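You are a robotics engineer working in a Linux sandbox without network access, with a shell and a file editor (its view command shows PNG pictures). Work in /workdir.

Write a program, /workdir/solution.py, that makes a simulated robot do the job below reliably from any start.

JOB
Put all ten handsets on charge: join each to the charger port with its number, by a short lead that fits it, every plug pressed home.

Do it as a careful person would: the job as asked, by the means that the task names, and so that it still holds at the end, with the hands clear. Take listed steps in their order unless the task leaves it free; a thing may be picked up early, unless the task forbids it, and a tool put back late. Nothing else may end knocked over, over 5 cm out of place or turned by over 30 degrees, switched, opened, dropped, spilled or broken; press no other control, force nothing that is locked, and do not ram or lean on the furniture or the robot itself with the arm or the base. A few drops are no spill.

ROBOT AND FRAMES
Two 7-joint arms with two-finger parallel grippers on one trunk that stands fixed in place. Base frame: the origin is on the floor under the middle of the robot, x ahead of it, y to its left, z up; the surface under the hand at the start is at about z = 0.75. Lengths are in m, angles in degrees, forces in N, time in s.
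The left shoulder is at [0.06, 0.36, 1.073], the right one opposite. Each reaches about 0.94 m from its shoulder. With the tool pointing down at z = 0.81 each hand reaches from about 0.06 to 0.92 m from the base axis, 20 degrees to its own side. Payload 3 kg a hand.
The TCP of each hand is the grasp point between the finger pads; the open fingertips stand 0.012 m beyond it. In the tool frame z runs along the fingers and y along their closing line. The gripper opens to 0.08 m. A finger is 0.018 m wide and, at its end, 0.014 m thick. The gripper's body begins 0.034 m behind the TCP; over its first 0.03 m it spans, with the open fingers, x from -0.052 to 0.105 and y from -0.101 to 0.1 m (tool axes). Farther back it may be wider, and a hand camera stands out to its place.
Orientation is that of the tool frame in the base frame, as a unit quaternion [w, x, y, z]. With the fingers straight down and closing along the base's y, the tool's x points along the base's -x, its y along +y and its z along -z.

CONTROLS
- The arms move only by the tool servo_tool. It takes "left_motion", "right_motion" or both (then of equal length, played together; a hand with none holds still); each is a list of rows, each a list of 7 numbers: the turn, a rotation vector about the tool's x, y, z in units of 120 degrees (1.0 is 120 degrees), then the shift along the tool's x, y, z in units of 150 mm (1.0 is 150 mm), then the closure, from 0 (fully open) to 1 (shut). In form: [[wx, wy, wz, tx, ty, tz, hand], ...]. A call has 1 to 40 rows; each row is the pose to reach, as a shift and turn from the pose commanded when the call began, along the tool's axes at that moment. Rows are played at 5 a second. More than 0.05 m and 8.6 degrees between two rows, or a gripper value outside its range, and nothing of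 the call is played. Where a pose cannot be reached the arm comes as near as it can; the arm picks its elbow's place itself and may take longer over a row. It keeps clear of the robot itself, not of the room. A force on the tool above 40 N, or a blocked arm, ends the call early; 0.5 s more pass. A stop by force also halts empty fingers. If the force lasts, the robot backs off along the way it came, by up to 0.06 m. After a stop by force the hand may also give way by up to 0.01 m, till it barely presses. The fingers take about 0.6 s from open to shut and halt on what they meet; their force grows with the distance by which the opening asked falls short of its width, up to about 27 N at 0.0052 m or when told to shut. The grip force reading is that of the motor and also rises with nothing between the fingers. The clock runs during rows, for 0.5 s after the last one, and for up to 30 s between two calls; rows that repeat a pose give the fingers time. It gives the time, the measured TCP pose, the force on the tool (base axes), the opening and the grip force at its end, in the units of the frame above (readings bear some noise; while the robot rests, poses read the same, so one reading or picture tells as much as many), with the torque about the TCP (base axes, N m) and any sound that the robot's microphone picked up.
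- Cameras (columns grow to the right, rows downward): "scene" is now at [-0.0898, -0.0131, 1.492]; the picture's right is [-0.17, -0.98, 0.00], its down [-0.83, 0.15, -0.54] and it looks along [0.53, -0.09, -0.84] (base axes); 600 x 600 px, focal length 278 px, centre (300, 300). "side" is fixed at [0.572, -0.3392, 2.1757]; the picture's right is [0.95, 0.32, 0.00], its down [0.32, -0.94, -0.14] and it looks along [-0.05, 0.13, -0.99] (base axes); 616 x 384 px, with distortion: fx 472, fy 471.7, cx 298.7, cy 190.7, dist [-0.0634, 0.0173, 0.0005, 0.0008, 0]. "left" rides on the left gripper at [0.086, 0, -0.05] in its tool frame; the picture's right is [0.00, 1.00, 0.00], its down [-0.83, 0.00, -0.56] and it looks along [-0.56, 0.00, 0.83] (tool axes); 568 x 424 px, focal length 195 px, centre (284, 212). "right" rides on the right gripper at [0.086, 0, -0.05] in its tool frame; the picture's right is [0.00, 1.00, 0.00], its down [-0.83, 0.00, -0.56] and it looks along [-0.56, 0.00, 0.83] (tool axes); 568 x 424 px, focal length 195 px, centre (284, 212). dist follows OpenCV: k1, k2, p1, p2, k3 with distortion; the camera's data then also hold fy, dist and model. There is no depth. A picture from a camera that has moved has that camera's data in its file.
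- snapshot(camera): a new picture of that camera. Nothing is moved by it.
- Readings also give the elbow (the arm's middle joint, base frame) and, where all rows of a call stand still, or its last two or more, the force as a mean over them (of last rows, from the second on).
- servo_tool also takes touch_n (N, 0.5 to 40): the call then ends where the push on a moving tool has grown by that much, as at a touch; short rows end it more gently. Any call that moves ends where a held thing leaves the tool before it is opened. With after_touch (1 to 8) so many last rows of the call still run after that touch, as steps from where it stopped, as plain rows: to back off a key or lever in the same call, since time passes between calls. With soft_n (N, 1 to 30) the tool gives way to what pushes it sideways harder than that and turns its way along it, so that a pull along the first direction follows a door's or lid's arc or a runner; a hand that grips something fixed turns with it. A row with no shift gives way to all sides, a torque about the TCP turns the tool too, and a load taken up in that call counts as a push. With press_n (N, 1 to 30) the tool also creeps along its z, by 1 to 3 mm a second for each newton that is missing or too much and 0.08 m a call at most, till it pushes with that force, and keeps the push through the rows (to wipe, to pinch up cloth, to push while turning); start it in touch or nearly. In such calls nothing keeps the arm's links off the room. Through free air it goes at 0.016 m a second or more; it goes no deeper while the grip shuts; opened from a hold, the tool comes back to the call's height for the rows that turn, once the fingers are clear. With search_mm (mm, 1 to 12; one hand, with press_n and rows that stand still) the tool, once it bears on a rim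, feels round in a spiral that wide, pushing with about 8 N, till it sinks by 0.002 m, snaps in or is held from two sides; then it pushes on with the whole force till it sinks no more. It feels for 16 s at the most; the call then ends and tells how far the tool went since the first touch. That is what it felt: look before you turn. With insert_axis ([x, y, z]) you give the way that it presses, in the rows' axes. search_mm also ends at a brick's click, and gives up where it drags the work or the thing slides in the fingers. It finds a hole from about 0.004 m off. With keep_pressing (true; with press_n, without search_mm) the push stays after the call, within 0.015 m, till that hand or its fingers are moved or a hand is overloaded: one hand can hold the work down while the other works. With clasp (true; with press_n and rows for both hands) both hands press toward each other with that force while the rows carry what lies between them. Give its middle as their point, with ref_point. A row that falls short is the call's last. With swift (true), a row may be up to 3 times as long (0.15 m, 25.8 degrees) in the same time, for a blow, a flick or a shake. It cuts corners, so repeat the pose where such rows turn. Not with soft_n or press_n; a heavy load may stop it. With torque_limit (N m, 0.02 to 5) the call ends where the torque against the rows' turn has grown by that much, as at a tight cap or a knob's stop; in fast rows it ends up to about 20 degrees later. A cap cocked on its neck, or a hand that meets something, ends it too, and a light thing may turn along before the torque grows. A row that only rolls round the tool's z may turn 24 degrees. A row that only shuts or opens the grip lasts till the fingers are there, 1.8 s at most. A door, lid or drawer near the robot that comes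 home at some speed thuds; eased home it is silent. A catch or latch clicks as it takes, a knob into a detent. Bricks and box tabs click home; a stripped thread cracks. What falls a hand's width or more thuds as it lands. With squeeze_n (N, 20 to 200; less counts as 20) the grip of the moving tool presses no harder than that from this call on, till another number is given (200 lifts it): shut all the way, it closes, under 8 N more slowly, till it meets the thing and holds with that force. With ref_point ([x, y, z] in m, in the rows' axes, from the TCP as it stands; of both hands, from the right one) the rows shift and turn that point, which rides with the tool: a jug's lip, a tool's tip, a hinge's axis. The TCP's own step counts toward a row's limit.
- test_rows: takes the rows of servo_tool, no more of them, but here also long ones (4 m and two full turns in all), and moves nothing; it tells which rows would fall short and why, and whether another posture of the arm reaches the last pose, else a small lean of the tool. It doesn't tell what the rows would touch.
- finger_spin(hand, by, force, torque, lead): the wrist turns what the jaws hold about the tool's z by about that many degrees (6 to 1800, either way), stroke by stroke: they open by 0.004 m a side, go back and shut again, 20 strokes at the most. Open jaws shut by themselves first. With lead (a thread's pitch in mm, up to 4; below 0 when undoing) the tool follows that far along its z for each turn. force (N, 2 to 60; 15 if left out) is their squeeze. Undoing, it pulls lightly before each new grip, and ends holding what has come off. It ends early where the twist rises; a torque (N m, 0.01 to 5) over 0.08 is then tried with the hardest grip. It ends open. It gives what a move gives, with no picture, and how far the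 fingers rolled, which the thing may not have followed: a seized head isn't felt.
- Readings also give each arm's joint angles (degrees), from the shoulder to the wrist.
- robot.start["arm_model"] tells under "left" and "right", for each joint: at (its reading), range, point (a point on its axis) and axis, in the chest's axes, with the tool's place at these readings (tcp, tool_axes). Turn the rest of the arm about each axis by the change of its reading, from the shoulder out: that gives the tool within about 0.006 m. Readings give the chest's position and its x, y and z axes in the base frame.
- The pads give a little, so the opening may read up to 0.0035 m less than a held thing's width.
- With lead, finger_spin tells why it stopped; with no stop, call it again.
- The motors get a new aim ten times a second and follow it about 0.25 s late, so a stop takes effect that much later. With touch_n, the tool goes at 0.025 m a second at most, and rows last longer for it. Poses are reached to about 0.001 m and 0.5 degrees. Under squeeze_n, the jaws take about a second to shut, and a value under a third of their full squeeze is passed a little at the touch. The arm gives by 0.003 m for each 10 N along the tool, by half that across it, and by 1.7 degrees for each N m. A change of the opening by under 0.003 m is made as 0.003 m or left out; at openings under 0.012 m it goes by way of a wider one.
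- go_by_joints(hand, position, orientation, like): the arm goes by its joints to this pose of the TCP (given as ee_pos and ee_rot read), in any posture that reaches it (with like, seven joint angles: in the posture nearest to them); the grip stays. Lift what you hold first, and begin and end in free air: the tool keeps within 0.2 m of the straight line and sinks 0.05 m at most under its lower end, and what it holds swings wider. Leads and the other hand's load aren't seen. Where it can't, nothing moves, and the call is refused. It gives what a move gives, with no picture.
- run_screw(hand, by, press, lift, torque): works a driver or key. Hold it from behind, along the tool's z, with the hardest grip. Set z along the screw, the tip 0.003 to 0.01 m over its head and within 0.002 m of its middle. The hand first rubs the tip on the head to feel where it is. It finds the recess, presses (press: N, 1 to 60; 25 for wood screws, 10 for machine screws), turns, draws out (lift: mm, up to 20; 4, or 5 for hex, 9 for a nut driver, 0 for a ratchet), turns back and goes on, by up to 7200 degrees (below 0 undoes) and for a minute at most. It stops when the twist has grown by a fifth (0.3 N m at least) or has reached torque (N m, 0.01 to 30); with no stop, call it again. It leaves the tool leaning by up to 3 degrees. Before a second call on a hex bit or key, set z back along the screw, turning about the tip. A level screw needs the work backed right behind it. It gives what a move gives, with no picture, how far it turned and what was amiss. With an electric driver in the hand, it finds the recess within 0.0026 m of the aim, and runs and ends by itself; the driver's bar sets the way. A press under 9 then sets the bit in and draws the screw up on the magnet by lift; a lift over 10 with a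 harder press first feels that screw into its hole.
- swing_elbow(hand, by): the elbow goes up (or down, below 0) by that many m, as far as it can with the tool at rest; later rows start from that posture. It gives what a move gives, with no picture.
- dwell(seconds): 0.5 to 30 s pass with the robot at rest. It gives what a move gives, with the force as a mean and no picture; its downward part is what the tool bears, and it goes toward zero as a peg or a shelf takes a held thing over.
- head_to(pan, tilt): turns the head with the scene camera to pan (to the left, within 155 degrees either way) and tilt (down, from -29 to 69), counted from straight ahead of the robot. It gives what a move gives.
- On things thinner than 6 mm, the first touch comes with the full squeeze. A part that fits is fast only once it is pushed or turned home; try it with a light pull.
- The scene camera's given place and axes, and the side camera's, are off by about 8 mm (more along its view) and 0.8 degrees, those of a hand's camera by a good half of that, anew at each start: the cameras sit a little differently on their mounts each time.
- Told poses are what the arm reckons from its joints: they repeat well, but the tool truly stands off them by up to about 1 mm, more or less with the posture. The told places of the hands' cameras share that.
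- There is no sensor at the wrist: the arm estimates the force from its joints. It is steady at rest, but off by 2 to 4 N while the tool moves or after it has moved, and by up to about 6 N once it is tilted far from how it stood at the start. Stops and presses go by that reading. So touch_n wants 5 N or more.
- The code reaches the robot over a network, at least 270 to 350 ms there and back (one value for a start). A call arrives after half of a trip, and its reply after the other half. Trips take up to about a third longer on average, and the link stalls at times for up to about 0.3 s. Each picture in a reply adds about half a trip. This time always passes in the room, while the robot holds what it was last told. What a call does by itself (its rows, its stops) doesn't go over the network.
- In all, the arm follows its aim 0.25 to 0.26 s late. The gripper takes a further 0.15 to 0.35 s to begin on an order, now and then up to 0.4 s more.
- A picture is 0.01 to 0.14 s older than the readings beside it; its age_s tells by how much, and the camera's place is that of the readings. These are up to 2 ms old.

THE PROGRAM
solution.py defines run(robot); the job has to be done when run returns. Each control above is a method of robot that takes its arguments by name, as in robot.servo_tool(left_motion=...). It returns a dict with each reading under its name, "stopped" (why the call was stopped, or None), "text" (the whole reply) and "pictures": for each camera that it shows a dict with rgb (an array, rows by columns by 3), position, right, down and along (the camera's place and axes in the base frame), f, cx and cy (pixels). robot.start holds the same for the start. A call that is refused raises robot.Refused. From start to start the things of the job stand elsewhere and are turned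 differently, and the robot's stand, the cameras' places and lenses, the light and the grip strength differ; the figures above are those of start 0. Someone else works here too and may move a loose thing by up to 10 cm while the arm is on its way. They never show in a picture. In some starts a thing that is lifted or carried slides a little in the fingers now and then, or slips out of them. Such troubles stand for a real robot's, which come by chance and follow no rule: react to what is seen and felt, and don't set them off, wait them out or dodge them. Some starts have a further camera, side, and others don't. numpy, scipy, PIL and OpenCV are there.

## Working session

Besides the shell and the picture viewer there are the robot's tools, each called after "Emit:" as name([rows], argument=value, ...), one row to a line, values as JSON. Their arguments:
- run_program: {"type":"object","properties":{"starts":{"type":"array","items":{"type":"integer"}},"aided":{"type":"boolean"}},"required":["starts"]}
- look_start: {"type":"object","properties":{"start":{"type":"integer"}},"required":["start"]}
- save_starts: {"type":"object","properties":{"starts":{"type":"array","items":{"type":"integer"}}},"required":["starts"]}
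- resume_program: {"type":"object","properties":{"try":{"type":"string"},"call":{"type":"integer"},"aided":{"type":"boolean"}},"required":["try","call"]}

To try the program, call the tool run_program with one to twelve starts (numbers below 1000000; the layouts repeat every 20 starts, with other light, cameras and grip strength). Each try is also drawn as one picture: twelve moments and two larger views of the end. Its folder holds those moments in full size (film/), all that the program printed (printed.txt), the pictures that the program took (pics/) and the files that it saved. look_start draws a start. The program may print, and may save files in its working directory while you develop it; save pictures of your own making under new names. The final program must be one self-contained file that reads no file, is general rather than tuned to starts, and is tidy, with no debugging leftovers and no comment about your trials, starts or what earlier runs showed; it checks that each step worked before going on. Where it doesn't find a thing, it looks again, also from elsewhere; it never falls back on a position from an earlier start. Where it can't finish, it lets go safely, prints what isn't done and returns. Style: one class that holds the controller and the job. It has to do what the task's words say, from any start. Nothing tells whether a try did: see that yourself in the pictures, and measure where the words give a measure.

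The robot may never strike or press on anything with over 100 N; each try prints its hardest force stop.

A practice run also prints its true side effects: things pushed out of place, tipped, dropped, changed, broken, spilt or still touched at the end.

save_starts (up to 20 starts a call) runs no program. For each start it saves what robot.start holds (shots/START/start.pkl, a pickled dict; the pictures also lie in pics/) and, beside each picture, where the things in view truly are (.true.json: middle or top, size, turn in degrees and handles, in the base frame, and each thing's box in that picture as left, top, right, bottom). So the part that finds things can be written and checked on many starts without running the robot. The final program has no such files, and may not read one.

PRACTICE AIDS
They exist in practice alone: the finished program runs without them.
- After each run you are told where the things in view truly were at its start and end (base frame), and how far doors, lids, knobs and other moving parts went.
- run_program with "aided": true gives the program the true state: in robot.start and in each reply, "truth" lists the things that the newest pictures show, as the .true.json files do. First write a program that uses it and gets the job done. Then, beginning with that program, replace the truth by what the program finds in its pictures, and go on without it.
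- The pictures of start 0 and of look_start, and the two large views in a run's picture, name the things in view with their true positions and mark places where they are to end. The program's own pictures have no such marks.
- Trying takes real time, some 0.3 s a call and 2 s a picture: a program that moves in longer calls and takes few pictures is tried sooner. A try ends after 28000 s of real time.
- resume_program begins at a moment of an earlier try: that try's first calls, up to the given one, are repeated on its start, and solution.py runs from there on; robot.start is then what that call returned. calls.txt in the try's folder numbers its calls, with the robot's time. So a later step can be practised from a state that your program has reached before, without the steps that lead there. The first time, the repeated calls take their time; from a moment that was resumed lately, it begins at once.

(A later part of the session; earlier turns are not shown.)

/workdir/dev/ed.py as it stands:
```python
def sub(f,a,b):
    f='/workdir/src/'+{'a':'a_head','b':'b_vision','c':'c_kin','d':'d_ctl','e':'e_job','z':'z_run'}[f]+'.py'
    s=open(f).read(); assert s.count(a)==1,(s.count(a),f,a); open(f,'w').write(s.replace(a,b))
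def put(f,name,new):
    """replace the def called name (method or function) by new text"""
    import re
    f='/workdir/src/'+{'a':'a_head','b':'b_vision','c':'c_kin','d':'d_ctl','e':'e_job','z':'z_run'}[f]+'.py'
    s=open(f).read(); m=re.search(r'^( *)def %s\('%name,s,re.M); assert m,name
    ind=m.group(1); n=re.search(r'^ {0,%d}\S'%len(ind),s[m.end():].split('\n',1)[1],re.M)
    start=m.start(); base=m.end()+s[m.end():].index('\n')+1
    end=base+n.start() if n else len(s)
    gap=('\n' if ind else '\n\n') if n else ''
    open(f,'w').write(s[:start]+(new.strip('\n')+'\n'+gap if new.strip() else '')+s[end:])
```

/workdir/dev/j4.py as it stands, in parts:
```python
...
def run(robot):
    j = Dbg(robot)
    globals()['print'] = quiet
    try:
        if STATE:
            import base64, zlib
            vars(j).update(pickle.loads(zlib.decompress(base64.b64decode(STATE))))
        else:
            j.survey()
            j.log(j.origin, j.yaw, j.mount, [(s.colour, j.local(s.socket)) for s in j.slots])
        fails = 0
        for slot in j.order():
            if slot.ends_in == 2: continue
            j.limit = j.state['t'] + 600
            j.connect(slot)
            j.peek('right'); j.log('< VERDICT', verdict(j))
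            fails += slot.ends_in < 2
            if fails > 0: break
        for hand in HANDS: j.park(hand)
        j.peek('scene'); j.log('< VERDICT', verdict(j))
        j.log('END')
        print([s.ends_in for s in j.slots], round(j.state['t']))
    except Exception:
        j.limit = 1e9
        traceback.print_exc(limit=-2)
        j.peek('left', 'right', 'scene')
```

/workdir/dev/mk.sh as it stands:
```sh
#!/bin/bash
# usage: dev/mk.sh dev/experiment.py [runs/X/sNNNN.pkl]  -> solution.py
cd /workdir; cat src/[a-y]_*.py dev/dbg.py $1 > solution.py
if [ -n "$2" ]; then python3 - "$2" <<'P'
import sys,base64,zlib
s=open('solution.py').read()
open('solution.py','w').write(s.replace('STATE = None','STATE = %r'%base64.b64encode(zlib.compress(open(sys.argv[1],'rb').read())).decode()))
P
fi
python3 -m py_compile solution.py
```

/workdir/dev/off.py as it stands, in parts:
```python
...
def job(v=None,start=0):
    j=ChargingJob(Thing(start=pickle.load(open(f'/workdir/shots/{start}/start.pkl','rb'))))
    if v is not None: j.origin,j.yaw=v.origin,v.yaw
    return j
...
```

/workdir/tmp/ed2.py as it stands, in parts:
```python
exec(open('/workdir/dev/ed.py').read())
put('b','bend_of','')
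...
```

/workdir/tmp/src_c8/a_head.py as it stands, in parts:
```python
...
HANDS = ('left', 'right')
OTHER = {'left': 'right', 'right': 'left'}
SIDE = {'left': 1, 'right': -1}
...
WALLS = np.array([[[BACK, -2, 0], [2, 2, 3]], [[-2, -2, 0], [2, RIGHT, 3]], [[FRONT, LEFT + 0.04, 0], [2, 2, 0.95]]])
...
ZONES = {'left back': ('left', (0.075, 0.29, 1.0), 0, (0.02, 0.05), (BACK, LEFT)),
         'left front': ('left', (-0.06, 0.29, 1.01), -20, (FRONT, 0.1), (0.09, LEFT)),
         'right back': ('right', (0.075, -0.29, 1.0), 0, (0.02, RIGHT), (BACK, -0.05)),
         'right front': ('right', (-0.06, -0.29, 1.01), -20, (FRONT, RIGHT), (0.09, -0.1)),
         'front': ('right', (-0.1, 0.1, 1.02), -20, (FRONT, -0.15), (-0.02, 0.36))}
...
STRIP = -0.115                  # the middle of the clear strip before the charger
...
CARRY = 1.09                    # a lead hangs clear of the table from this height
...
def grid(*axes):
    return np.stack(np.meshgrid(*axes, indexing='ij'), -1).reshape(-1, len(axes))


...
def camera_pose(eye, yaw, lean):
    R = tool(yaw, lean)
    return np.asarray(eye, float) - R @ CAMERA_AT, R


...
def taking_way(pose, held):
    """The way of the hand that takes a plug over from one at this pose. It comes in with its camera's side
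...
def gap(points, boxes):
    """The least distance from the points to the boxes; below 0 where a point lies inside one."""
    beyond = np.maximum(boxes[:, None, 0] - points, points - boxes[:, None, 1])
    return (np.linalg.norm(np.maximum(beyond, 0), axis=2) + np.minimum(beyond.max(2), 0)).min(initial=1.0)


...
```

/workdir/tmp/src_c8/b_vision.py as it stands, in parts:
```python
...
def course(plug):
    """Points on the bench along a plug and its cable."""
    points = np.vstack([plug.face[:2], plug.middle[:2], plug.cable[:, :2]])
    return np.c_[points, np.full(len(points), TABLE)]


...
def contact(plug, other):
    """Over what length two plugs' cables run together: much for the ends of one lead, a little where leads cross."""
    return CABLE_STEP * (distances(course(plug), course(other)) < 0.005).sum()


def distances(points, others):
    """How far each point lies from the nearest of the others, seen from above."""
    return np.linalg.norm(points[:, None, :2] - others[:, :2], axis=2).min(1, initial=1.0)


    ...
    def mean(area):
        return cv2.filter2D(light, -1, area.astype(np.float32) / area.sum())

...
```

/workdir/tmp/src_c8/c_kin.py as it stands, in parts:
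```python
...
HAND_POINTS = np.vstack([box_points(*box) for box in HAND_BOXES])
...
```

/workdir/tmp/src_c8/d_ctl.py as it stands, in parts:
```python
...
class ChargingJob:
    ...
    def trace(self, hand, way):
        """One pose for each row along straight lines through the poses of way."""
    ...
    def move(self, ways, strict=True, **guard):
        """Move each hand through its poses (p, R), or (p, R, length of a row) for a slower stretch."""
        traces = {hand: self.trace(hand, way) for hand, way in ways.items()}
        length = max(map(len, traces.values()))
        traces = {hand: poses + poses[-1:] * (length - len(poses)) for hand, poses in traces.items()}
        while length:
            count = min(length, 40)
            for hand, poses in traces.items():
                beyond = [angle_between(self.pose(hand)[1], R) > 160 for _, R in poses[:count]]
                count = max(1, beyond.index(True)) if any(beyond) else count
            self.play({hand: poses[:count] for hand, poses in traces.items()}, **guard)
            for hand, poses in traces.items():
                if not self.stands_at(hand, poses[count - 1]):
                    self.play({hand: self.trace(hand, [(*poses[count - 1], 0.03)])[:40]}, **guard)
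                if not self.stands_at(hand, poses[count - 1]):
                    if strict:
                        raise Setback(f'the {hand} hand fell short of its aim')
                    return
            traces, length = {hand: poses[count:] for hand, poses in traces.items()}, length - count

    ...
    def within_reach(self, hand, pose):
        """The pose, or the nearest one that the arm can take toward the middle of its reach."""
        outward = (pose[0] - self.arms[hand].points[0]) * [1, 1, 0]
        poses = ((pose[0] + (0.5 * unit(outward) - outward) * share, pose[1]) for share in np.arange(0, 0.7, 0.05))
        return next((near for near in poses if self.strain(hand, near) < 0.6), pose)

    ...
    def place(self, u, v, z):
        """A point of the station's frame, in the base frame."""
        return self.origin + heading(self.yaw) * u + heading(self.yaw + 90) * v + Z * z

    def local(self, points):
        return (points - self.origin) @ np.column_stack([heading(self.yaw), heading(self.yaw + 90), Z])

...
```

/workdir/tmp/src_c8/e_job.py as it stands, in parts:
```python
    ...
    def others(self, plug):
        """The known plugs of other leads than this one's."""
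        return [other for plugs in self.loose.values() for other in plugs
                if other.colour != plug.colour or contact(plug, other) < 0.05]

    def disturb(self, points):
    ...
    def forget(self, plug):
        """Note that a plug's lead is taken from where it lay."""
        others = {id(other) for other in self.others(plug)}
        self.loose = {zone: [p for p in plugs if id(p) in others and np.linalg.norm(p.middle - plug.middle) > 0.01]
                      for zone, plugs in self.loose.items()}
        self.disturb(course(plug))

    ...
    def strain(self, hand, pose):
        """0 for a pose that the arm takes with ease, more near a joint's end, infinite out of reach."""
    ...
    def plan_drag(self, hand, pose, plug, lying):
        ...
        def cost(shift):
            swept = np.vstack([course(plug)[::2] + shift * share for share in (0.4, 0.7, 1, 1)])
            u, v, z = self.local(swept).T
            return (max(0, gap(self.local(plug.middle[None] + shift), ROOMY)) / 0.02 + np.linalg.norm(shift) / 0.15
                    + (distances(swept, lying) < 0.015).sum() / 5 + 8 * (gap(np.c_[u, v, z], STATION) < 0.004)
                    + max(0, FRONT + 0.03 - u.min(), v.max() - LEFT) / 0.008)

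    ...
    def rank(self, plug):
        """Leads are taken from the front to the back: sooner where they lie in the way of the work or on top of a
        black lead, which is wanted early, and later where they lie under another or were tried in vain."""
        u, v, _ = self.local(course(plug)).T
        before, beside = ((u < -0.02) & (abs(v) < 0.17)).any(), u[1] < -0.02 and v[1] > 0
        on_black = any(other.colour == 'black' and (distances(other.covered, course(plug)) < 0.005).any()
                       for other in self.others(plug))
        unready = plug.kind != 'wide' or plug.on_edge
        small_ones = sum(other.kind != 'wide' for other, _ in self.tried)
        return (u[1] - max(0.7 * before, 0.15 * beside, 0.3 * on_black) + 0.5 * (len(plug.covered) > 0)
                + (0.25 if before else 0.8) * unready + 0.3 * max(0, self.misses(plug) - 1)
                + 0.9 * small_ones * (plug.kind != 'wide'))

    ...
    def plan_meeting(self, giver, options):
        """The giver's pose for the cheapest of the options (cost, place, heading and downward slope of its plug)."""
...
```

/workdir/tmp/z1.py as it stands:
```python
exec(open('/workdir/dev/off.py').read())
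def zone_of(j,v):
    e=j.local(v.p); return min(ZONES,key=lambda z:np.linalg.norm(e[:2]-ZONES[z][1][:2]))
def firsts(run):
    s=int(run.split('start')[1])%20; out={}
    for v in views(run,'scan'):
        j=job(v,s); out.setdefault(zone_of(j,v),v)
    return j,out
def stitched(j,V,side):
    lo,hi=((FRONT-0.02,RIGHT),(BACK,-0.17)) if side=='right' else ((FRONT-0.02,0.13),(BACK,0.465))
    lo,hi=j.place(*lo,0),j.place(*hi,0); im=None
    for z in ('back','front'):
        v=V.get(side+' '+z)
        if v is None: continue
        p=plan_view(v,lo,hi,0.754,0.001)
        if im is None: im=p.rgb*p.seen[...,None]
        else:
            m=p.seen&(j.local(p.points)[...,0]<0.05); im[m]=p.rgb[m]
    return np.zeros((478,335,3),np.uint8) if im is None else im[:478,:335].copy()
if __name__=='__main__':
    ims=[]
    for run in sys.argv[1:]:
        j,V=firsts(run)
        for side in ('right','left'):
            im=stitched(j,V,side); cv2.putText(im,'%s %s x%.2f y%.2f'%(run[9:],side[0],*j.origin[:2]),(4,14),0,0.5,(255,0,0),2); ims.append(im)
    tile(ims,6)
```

View /workdir/tmp/m.png

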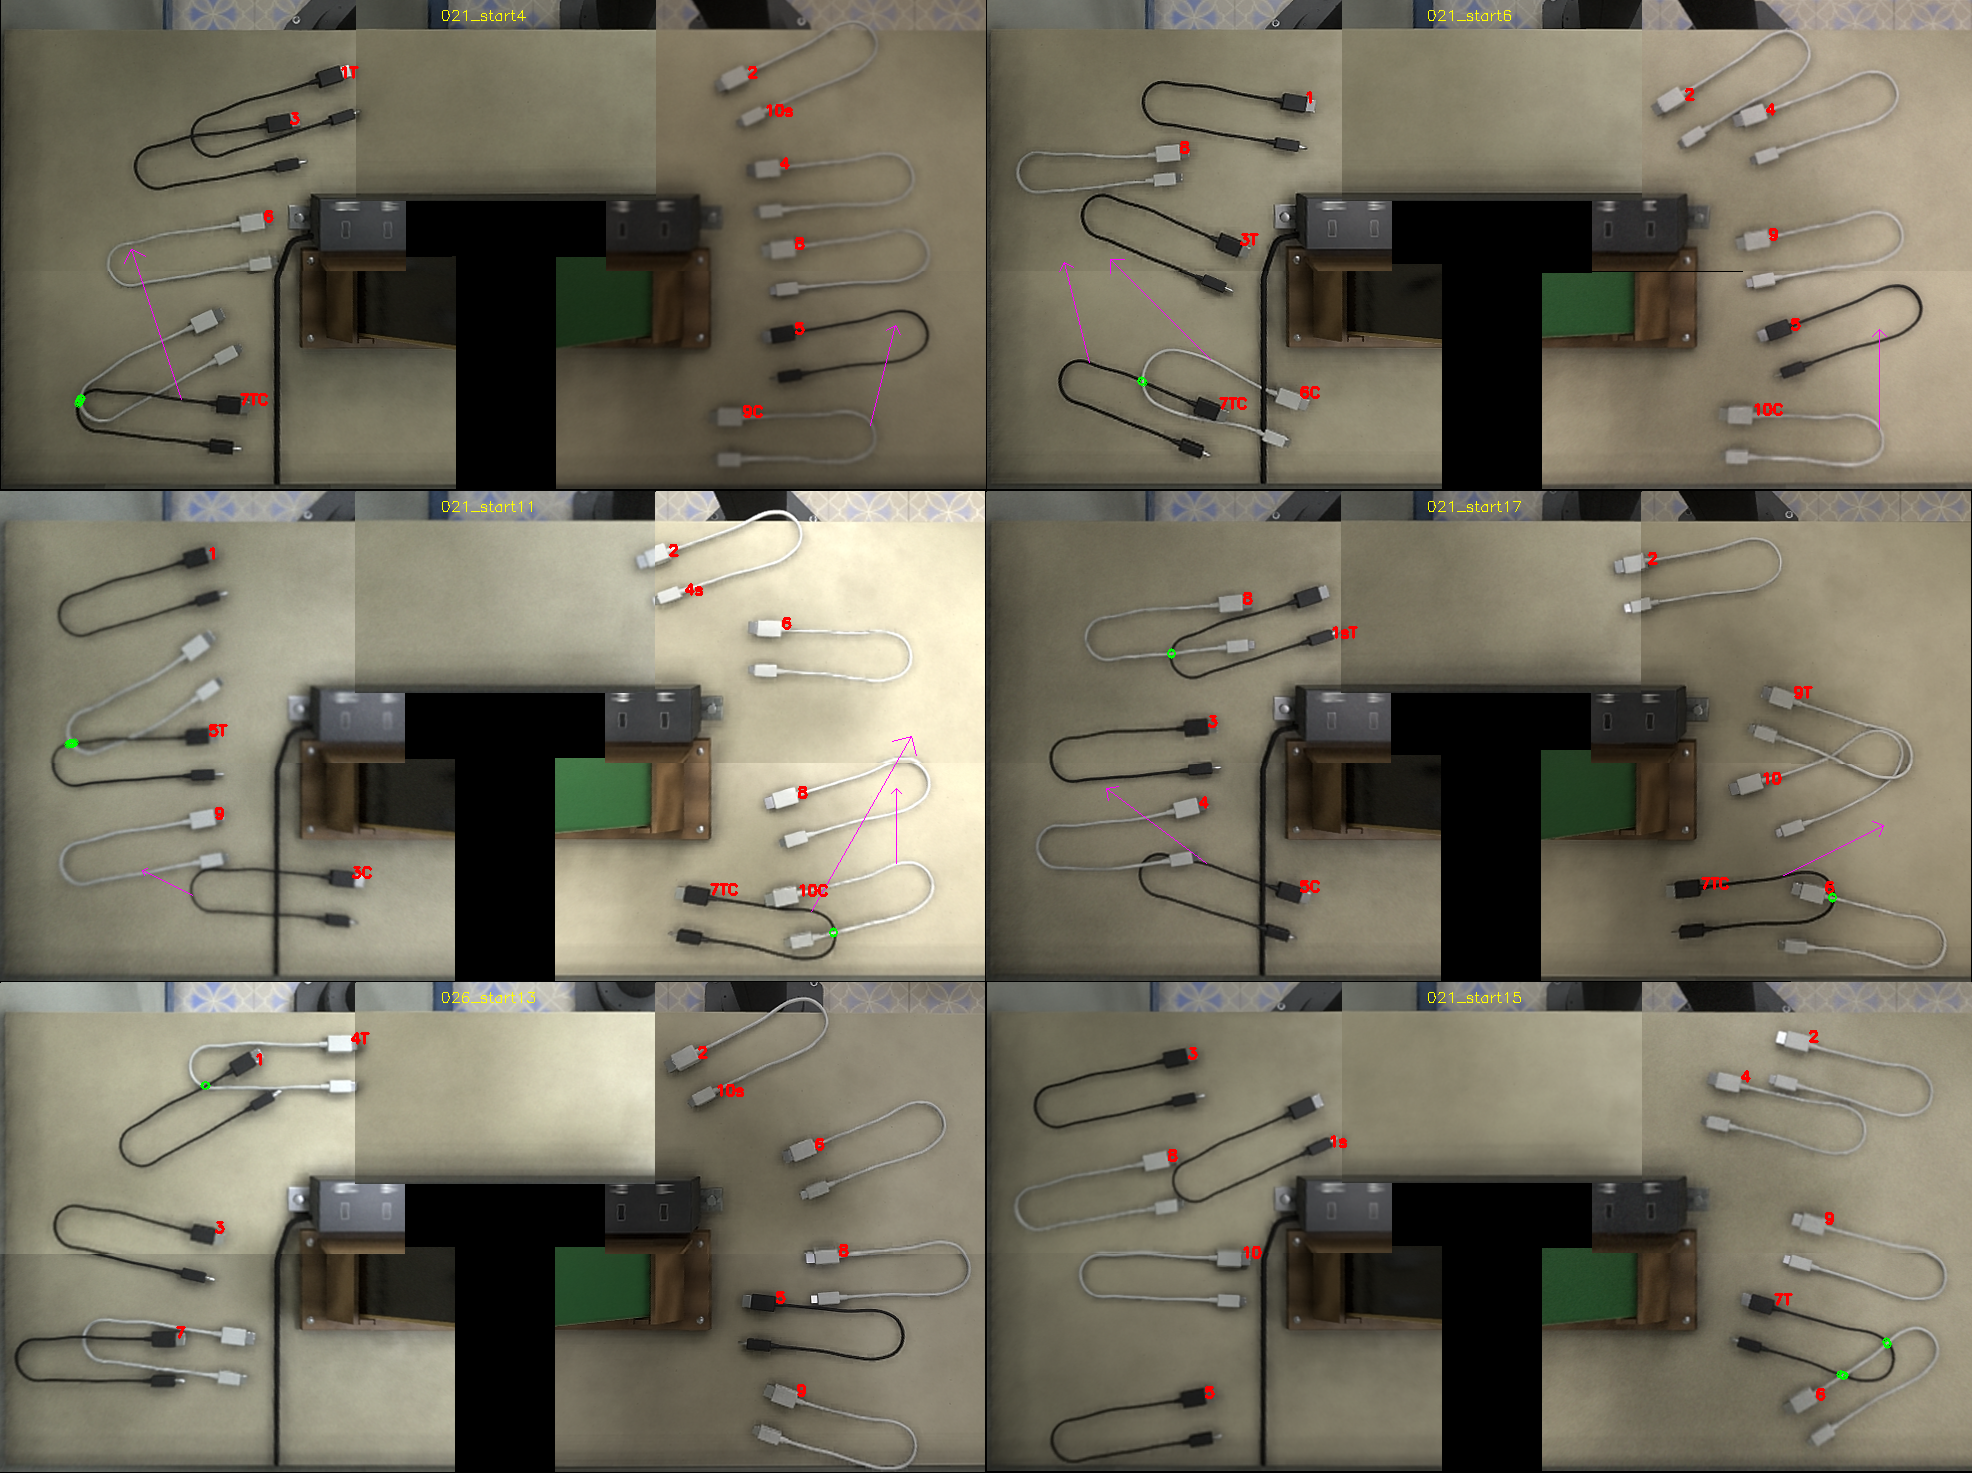

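```bash
cd /workdir && cat > tmp/e1.py <<'E'
exec(open('/workdir/dev/ed.py').read())
sub('e','''        u, v, _ = self.local(course(plug)).T
        before, beside = ((u < -0.02) & (abs(v) < 0.17)).any(), u[1] < -0.02 and v[1] > 0
''','''        ends = [end for plugs in self.loose.values() for end in plugs if one_lead(plug, end)]
        u, v, _ = self.local(np.vstack([course(end) for end in (plug, *ends)])).T
        before, beside = ((u < -0.02) & (v > -0.11) & (v < 0.17)).any(), u[1] < -0.02 and v[1] > 0
''')
sub('e','''        return [other for plugs in self.loose.values() for other in plugs
                if other.colour != plug.colour or contact(plug, other) < 0.05]
''','''        return [other for plugs in self.loose.values() for other in plugs if not one_lead(plug, other)]
''')
sub('e','''        others = {id(other) for other in self.others(plug)}
        self.loose = {zone: [p for p in plugs if id(p) in others and np.linalg.norm(p.middle - plug.middle) > 0.01]
                      for zone, plugs in self.loose.items()}
''','''        ends = [plug] + [end for plugs in self.loose.values() for end in plugs if one_lead(plug, end)]
        self.loose = {zone: [p for p in plugs if all(np.linalg.norm(p.middle - end.middle) > 0.01 for end in ends)]
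                      for zone, plugs in self.loose.items()}
''')
sub('b','''def distances(points, others):''','''def one_lead(plug, other):
    """Whether these are two ends of one lead, or two sightings of one end."""
    same = np.linalg.norm(plug.middle - other.middle) < 0.01
    return plug.colour == other.colour and (same or contact(plug, other) > 0.05)


def distances(points, others):''')
E
python3 tmp/e1.py && python3 tmp/z5.py 021_start1 021_start8 021_start10 021_start14 021_start16 021_start18
```

```text
021_start1 1 0.3(0.1s,0.0s) | 2 0.3(0.0s,0.0s) | 3C 12.5(1.8s,0.5s) | 4 0.3(0.2s,0.0s) | 5 9.0(2.1s,0.0s) | 6 0.7(0.2s,0.0s) | 7sT 0.8(0.2s,0.0s) | 8 0.0(0.2s,0.0s) | 9 1.9(0.3s,0.0s) | 10sC 4.6(0.2s,0.1s)
021_start8 1 0.6(0.2s,0.0s) | 2sT 0.0(0.1s,0.0s) | 3T 0.0(0.1s,0.0s) | 4T 0.0(0.1s,0.0s) | 5 0.0(0.1s,0.0s) | 6 0.6(0.2s,0.0s) | 7C 13.8(2.5s,1.0s) | 8 0.0(0.1s,0.0s) | 9 1.2(0.3s,0.0s) | 10C 9.4(1.8s,0.4s)
021_start10 1 2.2(0.4s,0.0s) | 2 0.3(0.1s,0.0s) | 3 0.0(0.2s,0.0s) | 4 0.0(0.1s,0.0s) | 5 0.0(0.1s,0.0s) | 6 0.0(0.1s,0.0s) | 7 4.4(0.4s,0.0s) | 8 0.0(0.2s,0.0s) | 9 3.7(0.4s,0.0s) | 10T 0.3(0.2s,0.0s)
021_start14 1 0.3(0.2s,0.0s) | 2 0.0(0.2s,0.0s) | 3 0.0(0.2s,0.0s) | 4 0.0(0.2s,0.0s) | 5 0.7(0.2s,0.0s) | 6 1.3(0.9s,0.0s) | 7C 5.1(0.8s,0.4s) | 8 0.0(0.1s,0.0s) | 9 5.0(0.5s,0.0s) | 10T 1.5(0.2s,0.0s)
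021_start16 1 0.7(0.3s,0.0s) | 2 0.0(0.1s,0.0s) | 3T 0.0(0.1s,0.0s) | 4s 0.0(0.1s,0.0s) | 5 0.0(0.1s,0.0s) | 6 1.8(0.2s,0.0s) | 7 4.5(0.5s,0.0s) | 8 0.0(0.1s,0.0s) | 9C 4.8(0.6s,0.4s) | 10C 7.7(1.4s,0.5s)
021_start18 1 1.2(0.6s,0.0s) | 2 0.3(0.2s,0.0s) | 3 0.0(0.2s,0.0s) | 4 1.3(0.3s,0.0s) | 5 0.0(0.1s,0.0s) | 6 0.0(0.1s,0.0s) | 7 5.4(0.6s,0.0s) | 8C 4.8(0.3s,0.1s) | 9C 14.1(1.2s,0.1s) | 10s 0.6(0.1s,0.0s)
```

View /workdir/tmp/m.png

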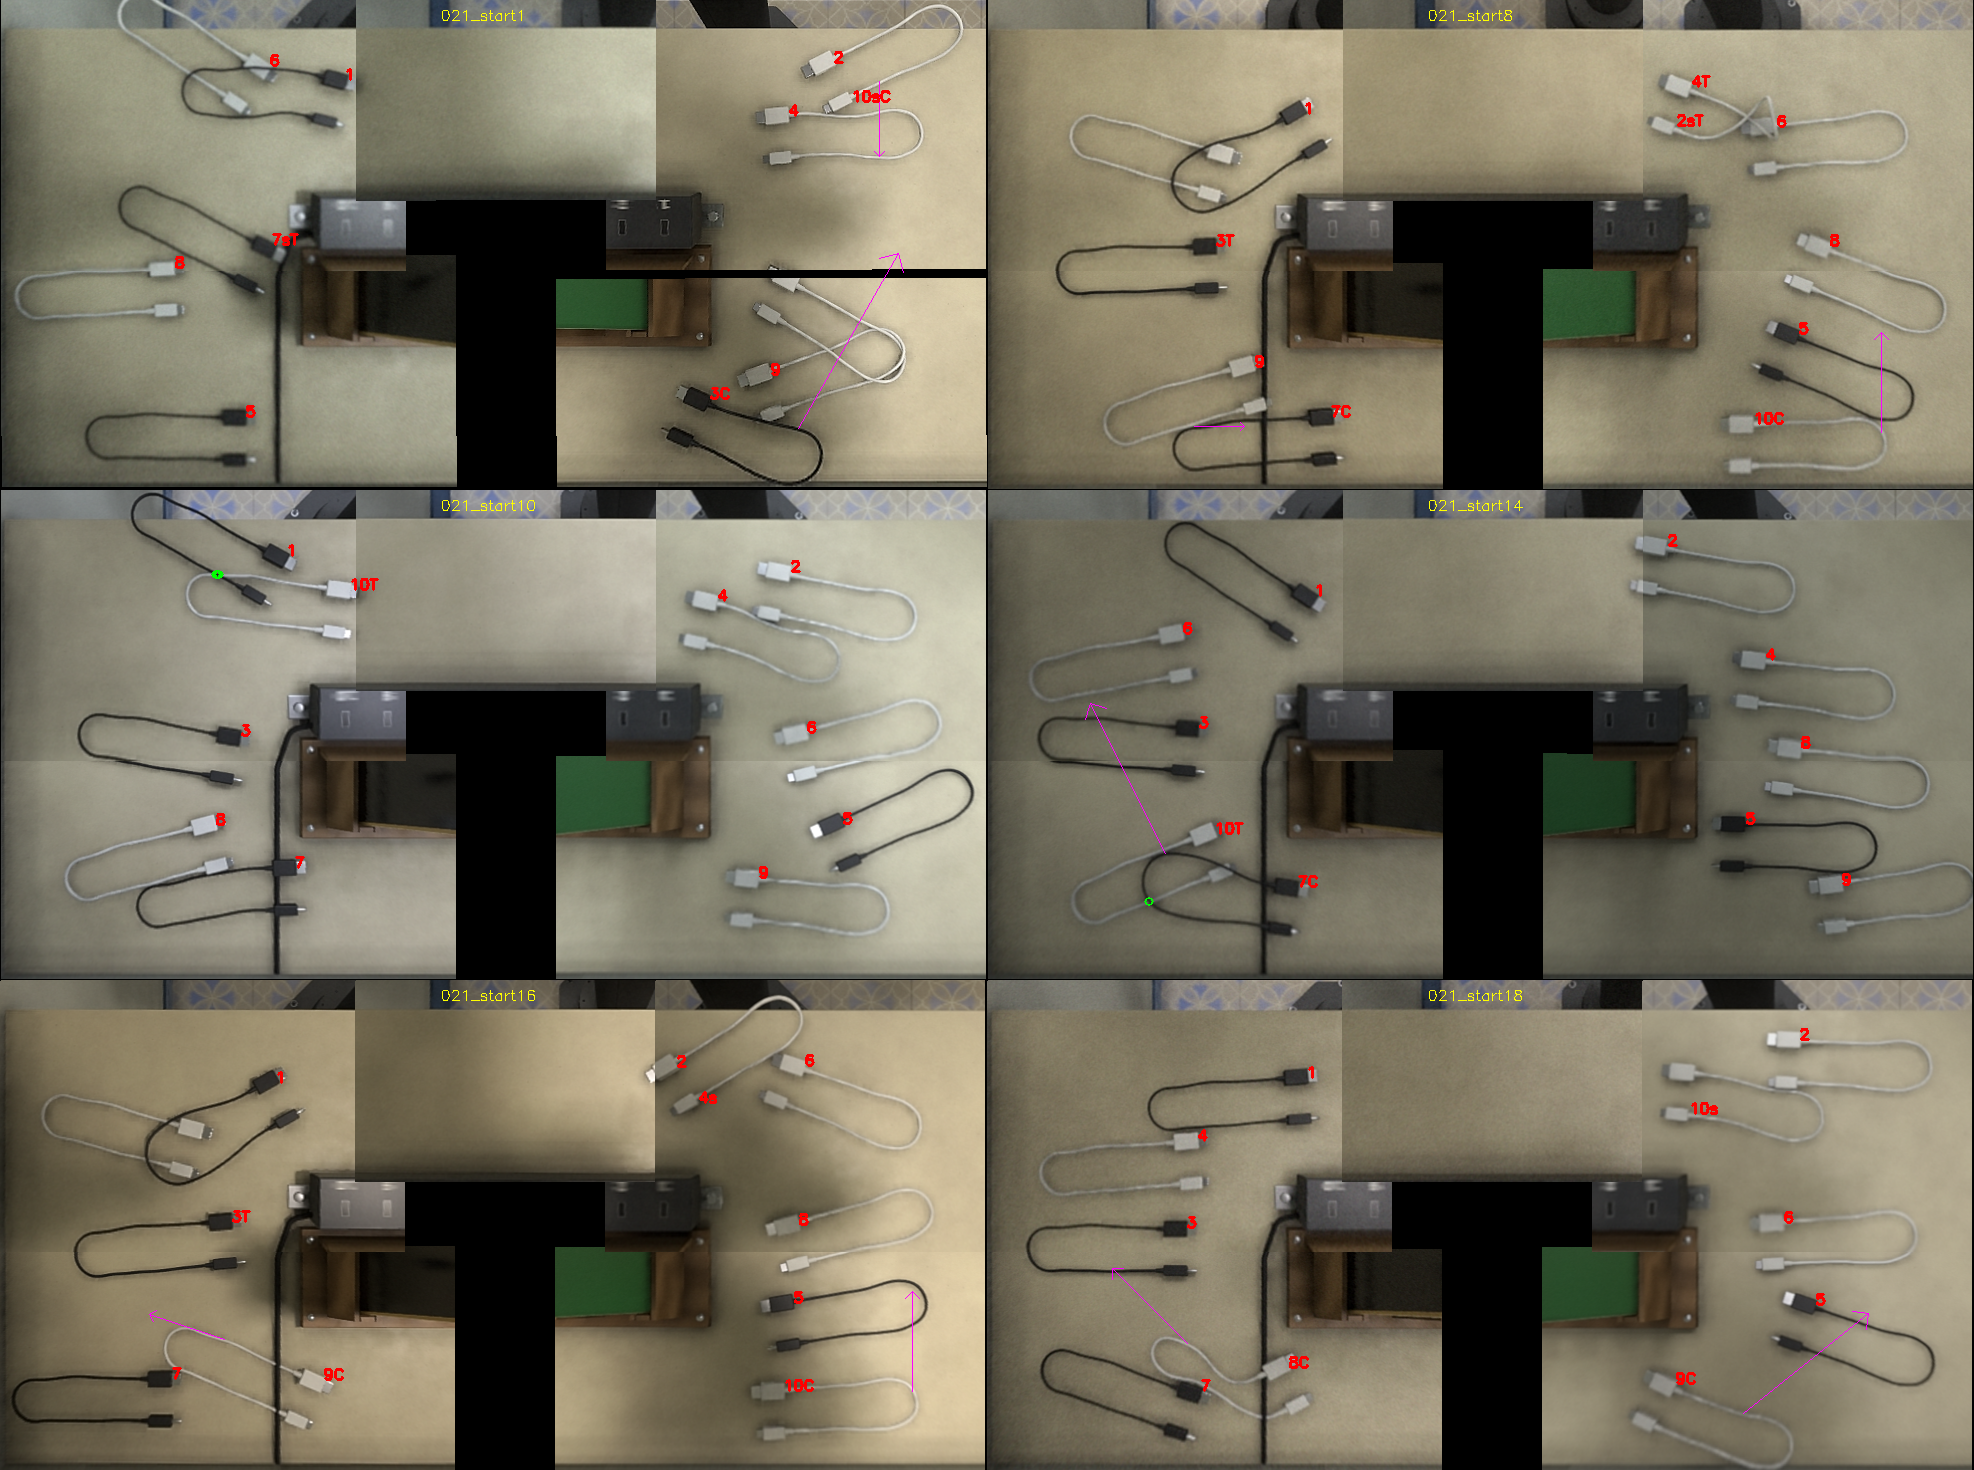

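```bash
cd /workdir && cat > tmp/e2.py <<'E'
exec(open('/workdir/dev/ed.py').read())
sub('e','''+ (distances(swept, lying) < 0.015).sum() / 5 + 8''','''+ min(3, (distances(swept, lying) < 0.015).sum() / 8) + 8''')
sub('d','''        traces = {hand: self.trace(hand, way) for hand, way in ways.items()}
        length = max(map(len, traces.values()))
''','''        traces = {hand: self.trace(hand, way) for hand, way in ways.items()}
        length = max(map(len, traces.values()))
''')
E
python3 tmp/e2.py; cat > tmp/z6.py <<'E'
exec(open('/workdir/dev/off.py').read())
D=pickle.load(open('/workdir/tmp/first_scans.pkl','rb'))
for run in ('021_start8','026_start13','019_start12','018_start0','022_start2','021_start1','021_start17','021_start10'):
    o,yaw,Z_,N=D[run]
    j=job(None,int(run.split('start')[1])); j.origin,j.yaw=o,yaw
    out=[]
    for zone,(hand,(u,v,z),lean,low,high) in ZONES.items():
        for s in range(3):
            eye=j.place(u+(0,.02,-.02)[s],v+(0,-.06,.06)[s],z)
            p=j.within_reach(hand,camera_pose(eye,180,lean))
            body=j.local(p[0]+HAND_POINTS@p[1].T)
            out.append('%s%d mv%.2f st%.1f gap%.3f'%(zone[0]+zone[-4],s,np.linalg.norm(p[0]-camera_pose(eye,180,lean)[0]),j.strain(hand,p),gap(body,WALLS)))
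    print(run,o[:2],'; '.join(x for x in out if 'mv0.00 st0.0' not in x or float(x.split('gap')[1])<0.03))
    for giver in HANDS:
        for w in (0.0152,0.0073):
            j.held[giver]=Thing(kind='wide',face=np.array([-0.002,0,0.005]),along=X,width=w); side=SIDE[giver]
            options = [(abs(u + 0.1) / 0.03 + abs(y) / 0.05, j.place(u, 0, CARRY - 0.03) * [1, 0, 1] + Y * side * y,side * 90, 45) for u, y in grid([-0.125, -0.1, -0.075], [0.06, 0.03, 0, -0.03])]
            try:
                m=j.plan_meeting(giver,options); a=taking_way(m,j.held[giver])
                print('   ',giver,w,m[0],[round(j.strain(OTHER[giver],p[:2]),1) for p in a],round(j.strain(giver,m),1),end=' |')
            except Setback as e: print('   ',giver,w,e,end=' |')
    print()
spot=np.array([STRIP,0.1]); print(sorted((round(np.linalg.norm(spot-np.mean(ZONES[z][3:],0)),3),z) for z in ZONES))
E
python3 tmp/z6.py; python3 tmp/z5.py 021_start1 021_start8 021_start11 021_start4 021_start6 021_start18 >/dev/null
```

```text
021_start8 [ 0.5317 -0.1533] 
    left 0.0152 [0.4317 0.0049 1.0621] [0.0, 0.0, 0.0, 0.0] 0.0 |    left 0.0073 [0.4317 0.0049 1.0621] [0.0, 0.0, 0.0, 0.0] 0.0 |    right 0.0152 [ 0.4317 -0.0049  1.0621] [0.0, 0.0, 0.0, 0.0] 0.0 |    right 0.0073 [ 0.4317 -0.0049  1.0621] [0.0, 0.0, 0.0, 0.0] 0.0 |
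026_start13 [ 0.5311 -0.2039] 
    left 0.0152 [0.4311 0.0049 1.0621] [0.0, 0.0, 0.0, 0.0] 0.0 |    left 0.0073 [0.4311 0.0049 1.0621] [0.0, 0.0, 0.0, 0.0] 0.0 |    right 0.0152 [ 0.4311 -0.0049  1.0621] [0.0, 0.0, 0.0, 0.0] 0.0 |    right 0.0073 [ 0.4311 -0.0049  1.0621] [0.0, 0.0, 0.0, 0.0] 0.0 |
019_start12 [ 0.5316 -0.1537] 
    left 0.0152 [0.4316 0.0049 1.0621] [0.0, 0.0, 0.0, 0.0] 0.0 |    left 0.0073 [0.4316 0.0049 1.0621] [0.0, 0.0, 0.0, 0.0] 0.0 |    right 0.0152 [ 0.4316 -0.0049  1.0621] [0.0, 0.0, 0.0, 0.0] 0.0 |    right 0.0073 [ 0.4316 -0.0049  1.0621] [0.0, 0.0, 0.0, 0.0] 0.0 |
018_start0 [ 0.4819 -0.1035] 
    left 0.0152 [0.3819 0.0349 1.0621] [0.0, 0.0, np.float64(0.0), 0.0] 0.0 |    left 0.0073 [0.3819 0.0049 1.0621] [0.0, 0.0, 0.0, 0.0] 0.0 |    right 0.0152 [ 0.3819 -0.0349  1.0621] [0.0, 0.0, np.float64(0.0), 0.0] 0.0 |    right 0.0073 [ 0.3819 -0.0049  1.0621] [0.0, 0.0, 0.0, 0.0] 0.0 |
022_start2 [ 0.4812 -0.103 ] 
    left 0.0152 [0.3812 0.0349 1.0621] [0.0, 0.0, np.float64(0.0), 0.0] 0.0 |    left 0.0073 [0.3812 0.0049 1.0621] [0.0, 0.0, 0.0, 0.0] 0.0 |    right 0.0152 [ 0.3812 -0.0349  1.0621] [0.0, 0.0, np.float64(0.0), 0.0] 0.0 |    right 0.0073 [ 0.3812 -0.0049  1.0621] [0.0, 0.0, 0.0, 0.0] 0.0 |
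021_start1 [ 0.432  -0.1533] 
    left 0.0152 [0.357  0.0349 1.0621] [np.float64(0.0), 0.0, np.float64(0.4), np.float64(0.4)] 0.0 |    left 0.0073 [0.357  0.0049 1.0621] [np.float64(0.1), 0.0, np.float64(0.0), 0.0] 0.0 |    right 0.0152 [ 0.357  -0.0349  1.0621] [np.float64(0.0), 0.0, np.float64(0.4), np.float64(0.4)] 0.0 |    right 0.0073 [ 0.357  -0.0049  1.0621] [np.float64(0.1), 0.0, np.float64(0.0), 0.0] 0.0 |
021_start17 [ 0.4319 -0.1537] 
    left 0.0152 [0.3569 0.0349 1.0621] [np.float64(0.0), 0.0, np.float64(0.4), np.float64(0.4)] 0.0 |    left 0.0073 [0.3569 0.0049 1.0621] [np.float64(0.1), 0.0, np.float64(0.0), 0.0] 0.0 |    right 0.0152 [ 0.3569 -0.0349  1.0621] [np.float64(0.0), 0.0, np.float64(0.4), np.float64(0.4)] 0.0 |    right 0.0073 [ 0.3569 -0.0049  1.0621] [np.float64(0.1), 0.0, np.float64(0.0), 0.0] 0.0 |
021_start10 [ 0.4321 -0.1527] 
    left 0.0152 [0.3571 0.0349 1.0621] [np.float64(0.0), 0.0, np.float64(0.4), np.float64(0.4)] 0.0 |    left 0.0073 [0.3571 0.0049 1.0621] [np.float64(0.1), 0.0, np.float64(0.0), 0.0] 0.0 |    right 0.0152 [ 0.3571 -0.0349  1.0621] [np.float64(0.0), 0.0, np.float64(0.4), np.float64(0.4)] 0.0 |    right 0.0073 [ 0.3571 -0.0049  1.0621] [np.float64(0.1), 0.0, np.float64(0.0), 0.0] 0.0 |
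[(np.float64(0.011), 'front'), (np.float64(0.201), 'left front'), (np.float64(0.307), 'left back'), (np.float64(0.408), 'right front'), (np.float64(0.458), 'right back')]
```

View /workdir/tmp/m.png

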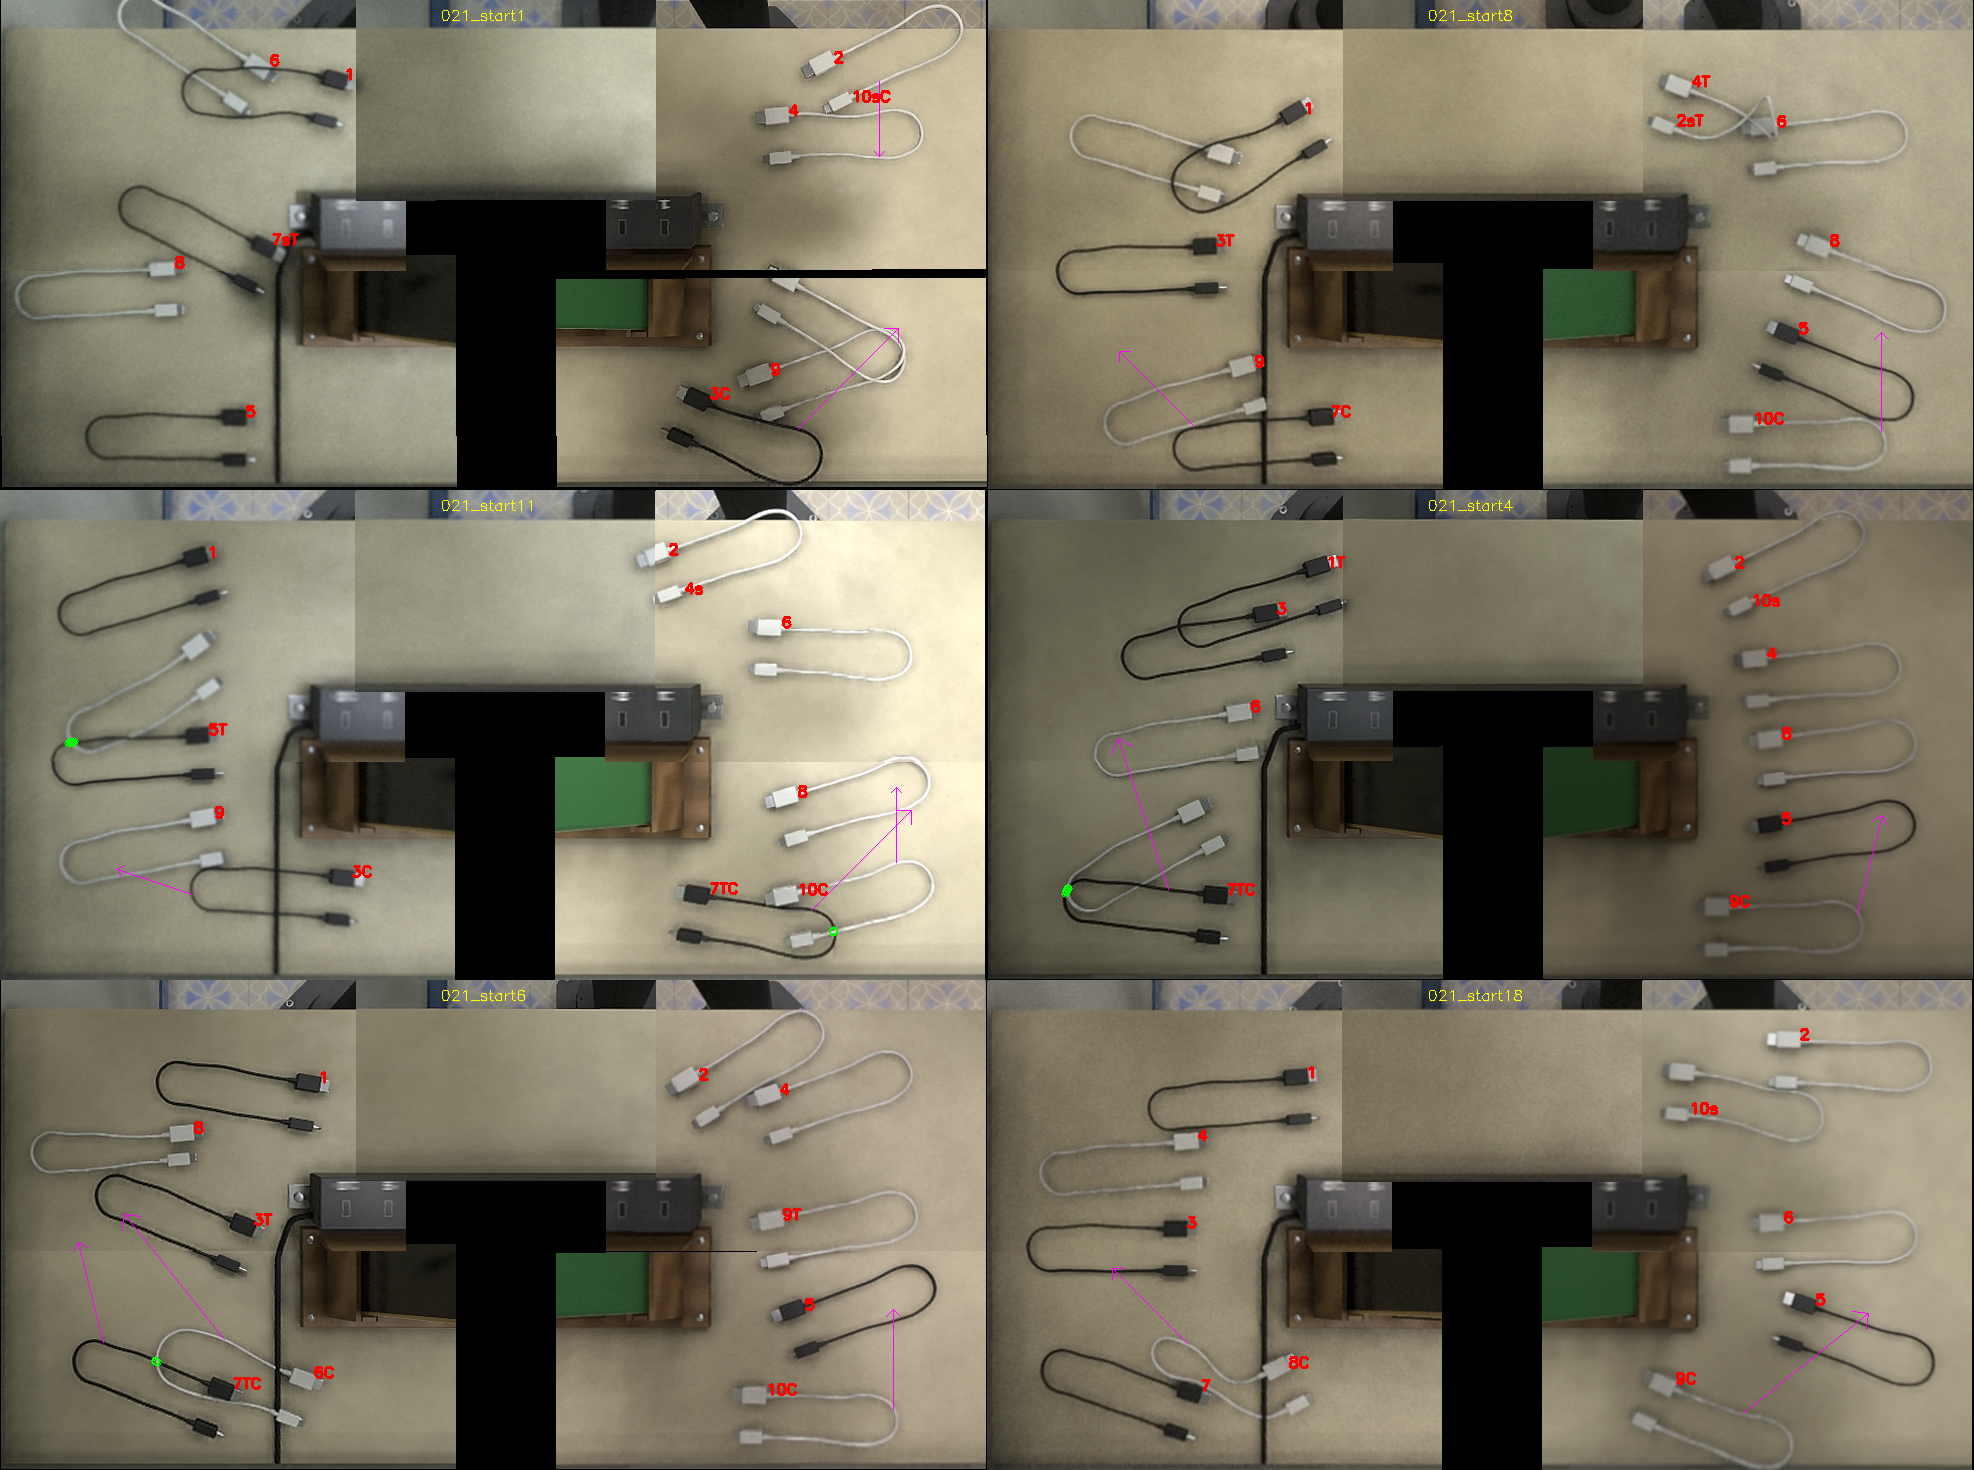

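```bash
cd /workdir && sed -e 's/+ 600/+ 750/' -e 's/if fails > 0: break/if fails > 1 or j.state["t"] > 2700: break/' dev/j4.py > dev/j5.py && dev/mk.sh dev/j5.py && cp -r src tmp/src_c9
```

```text
(no output)
```

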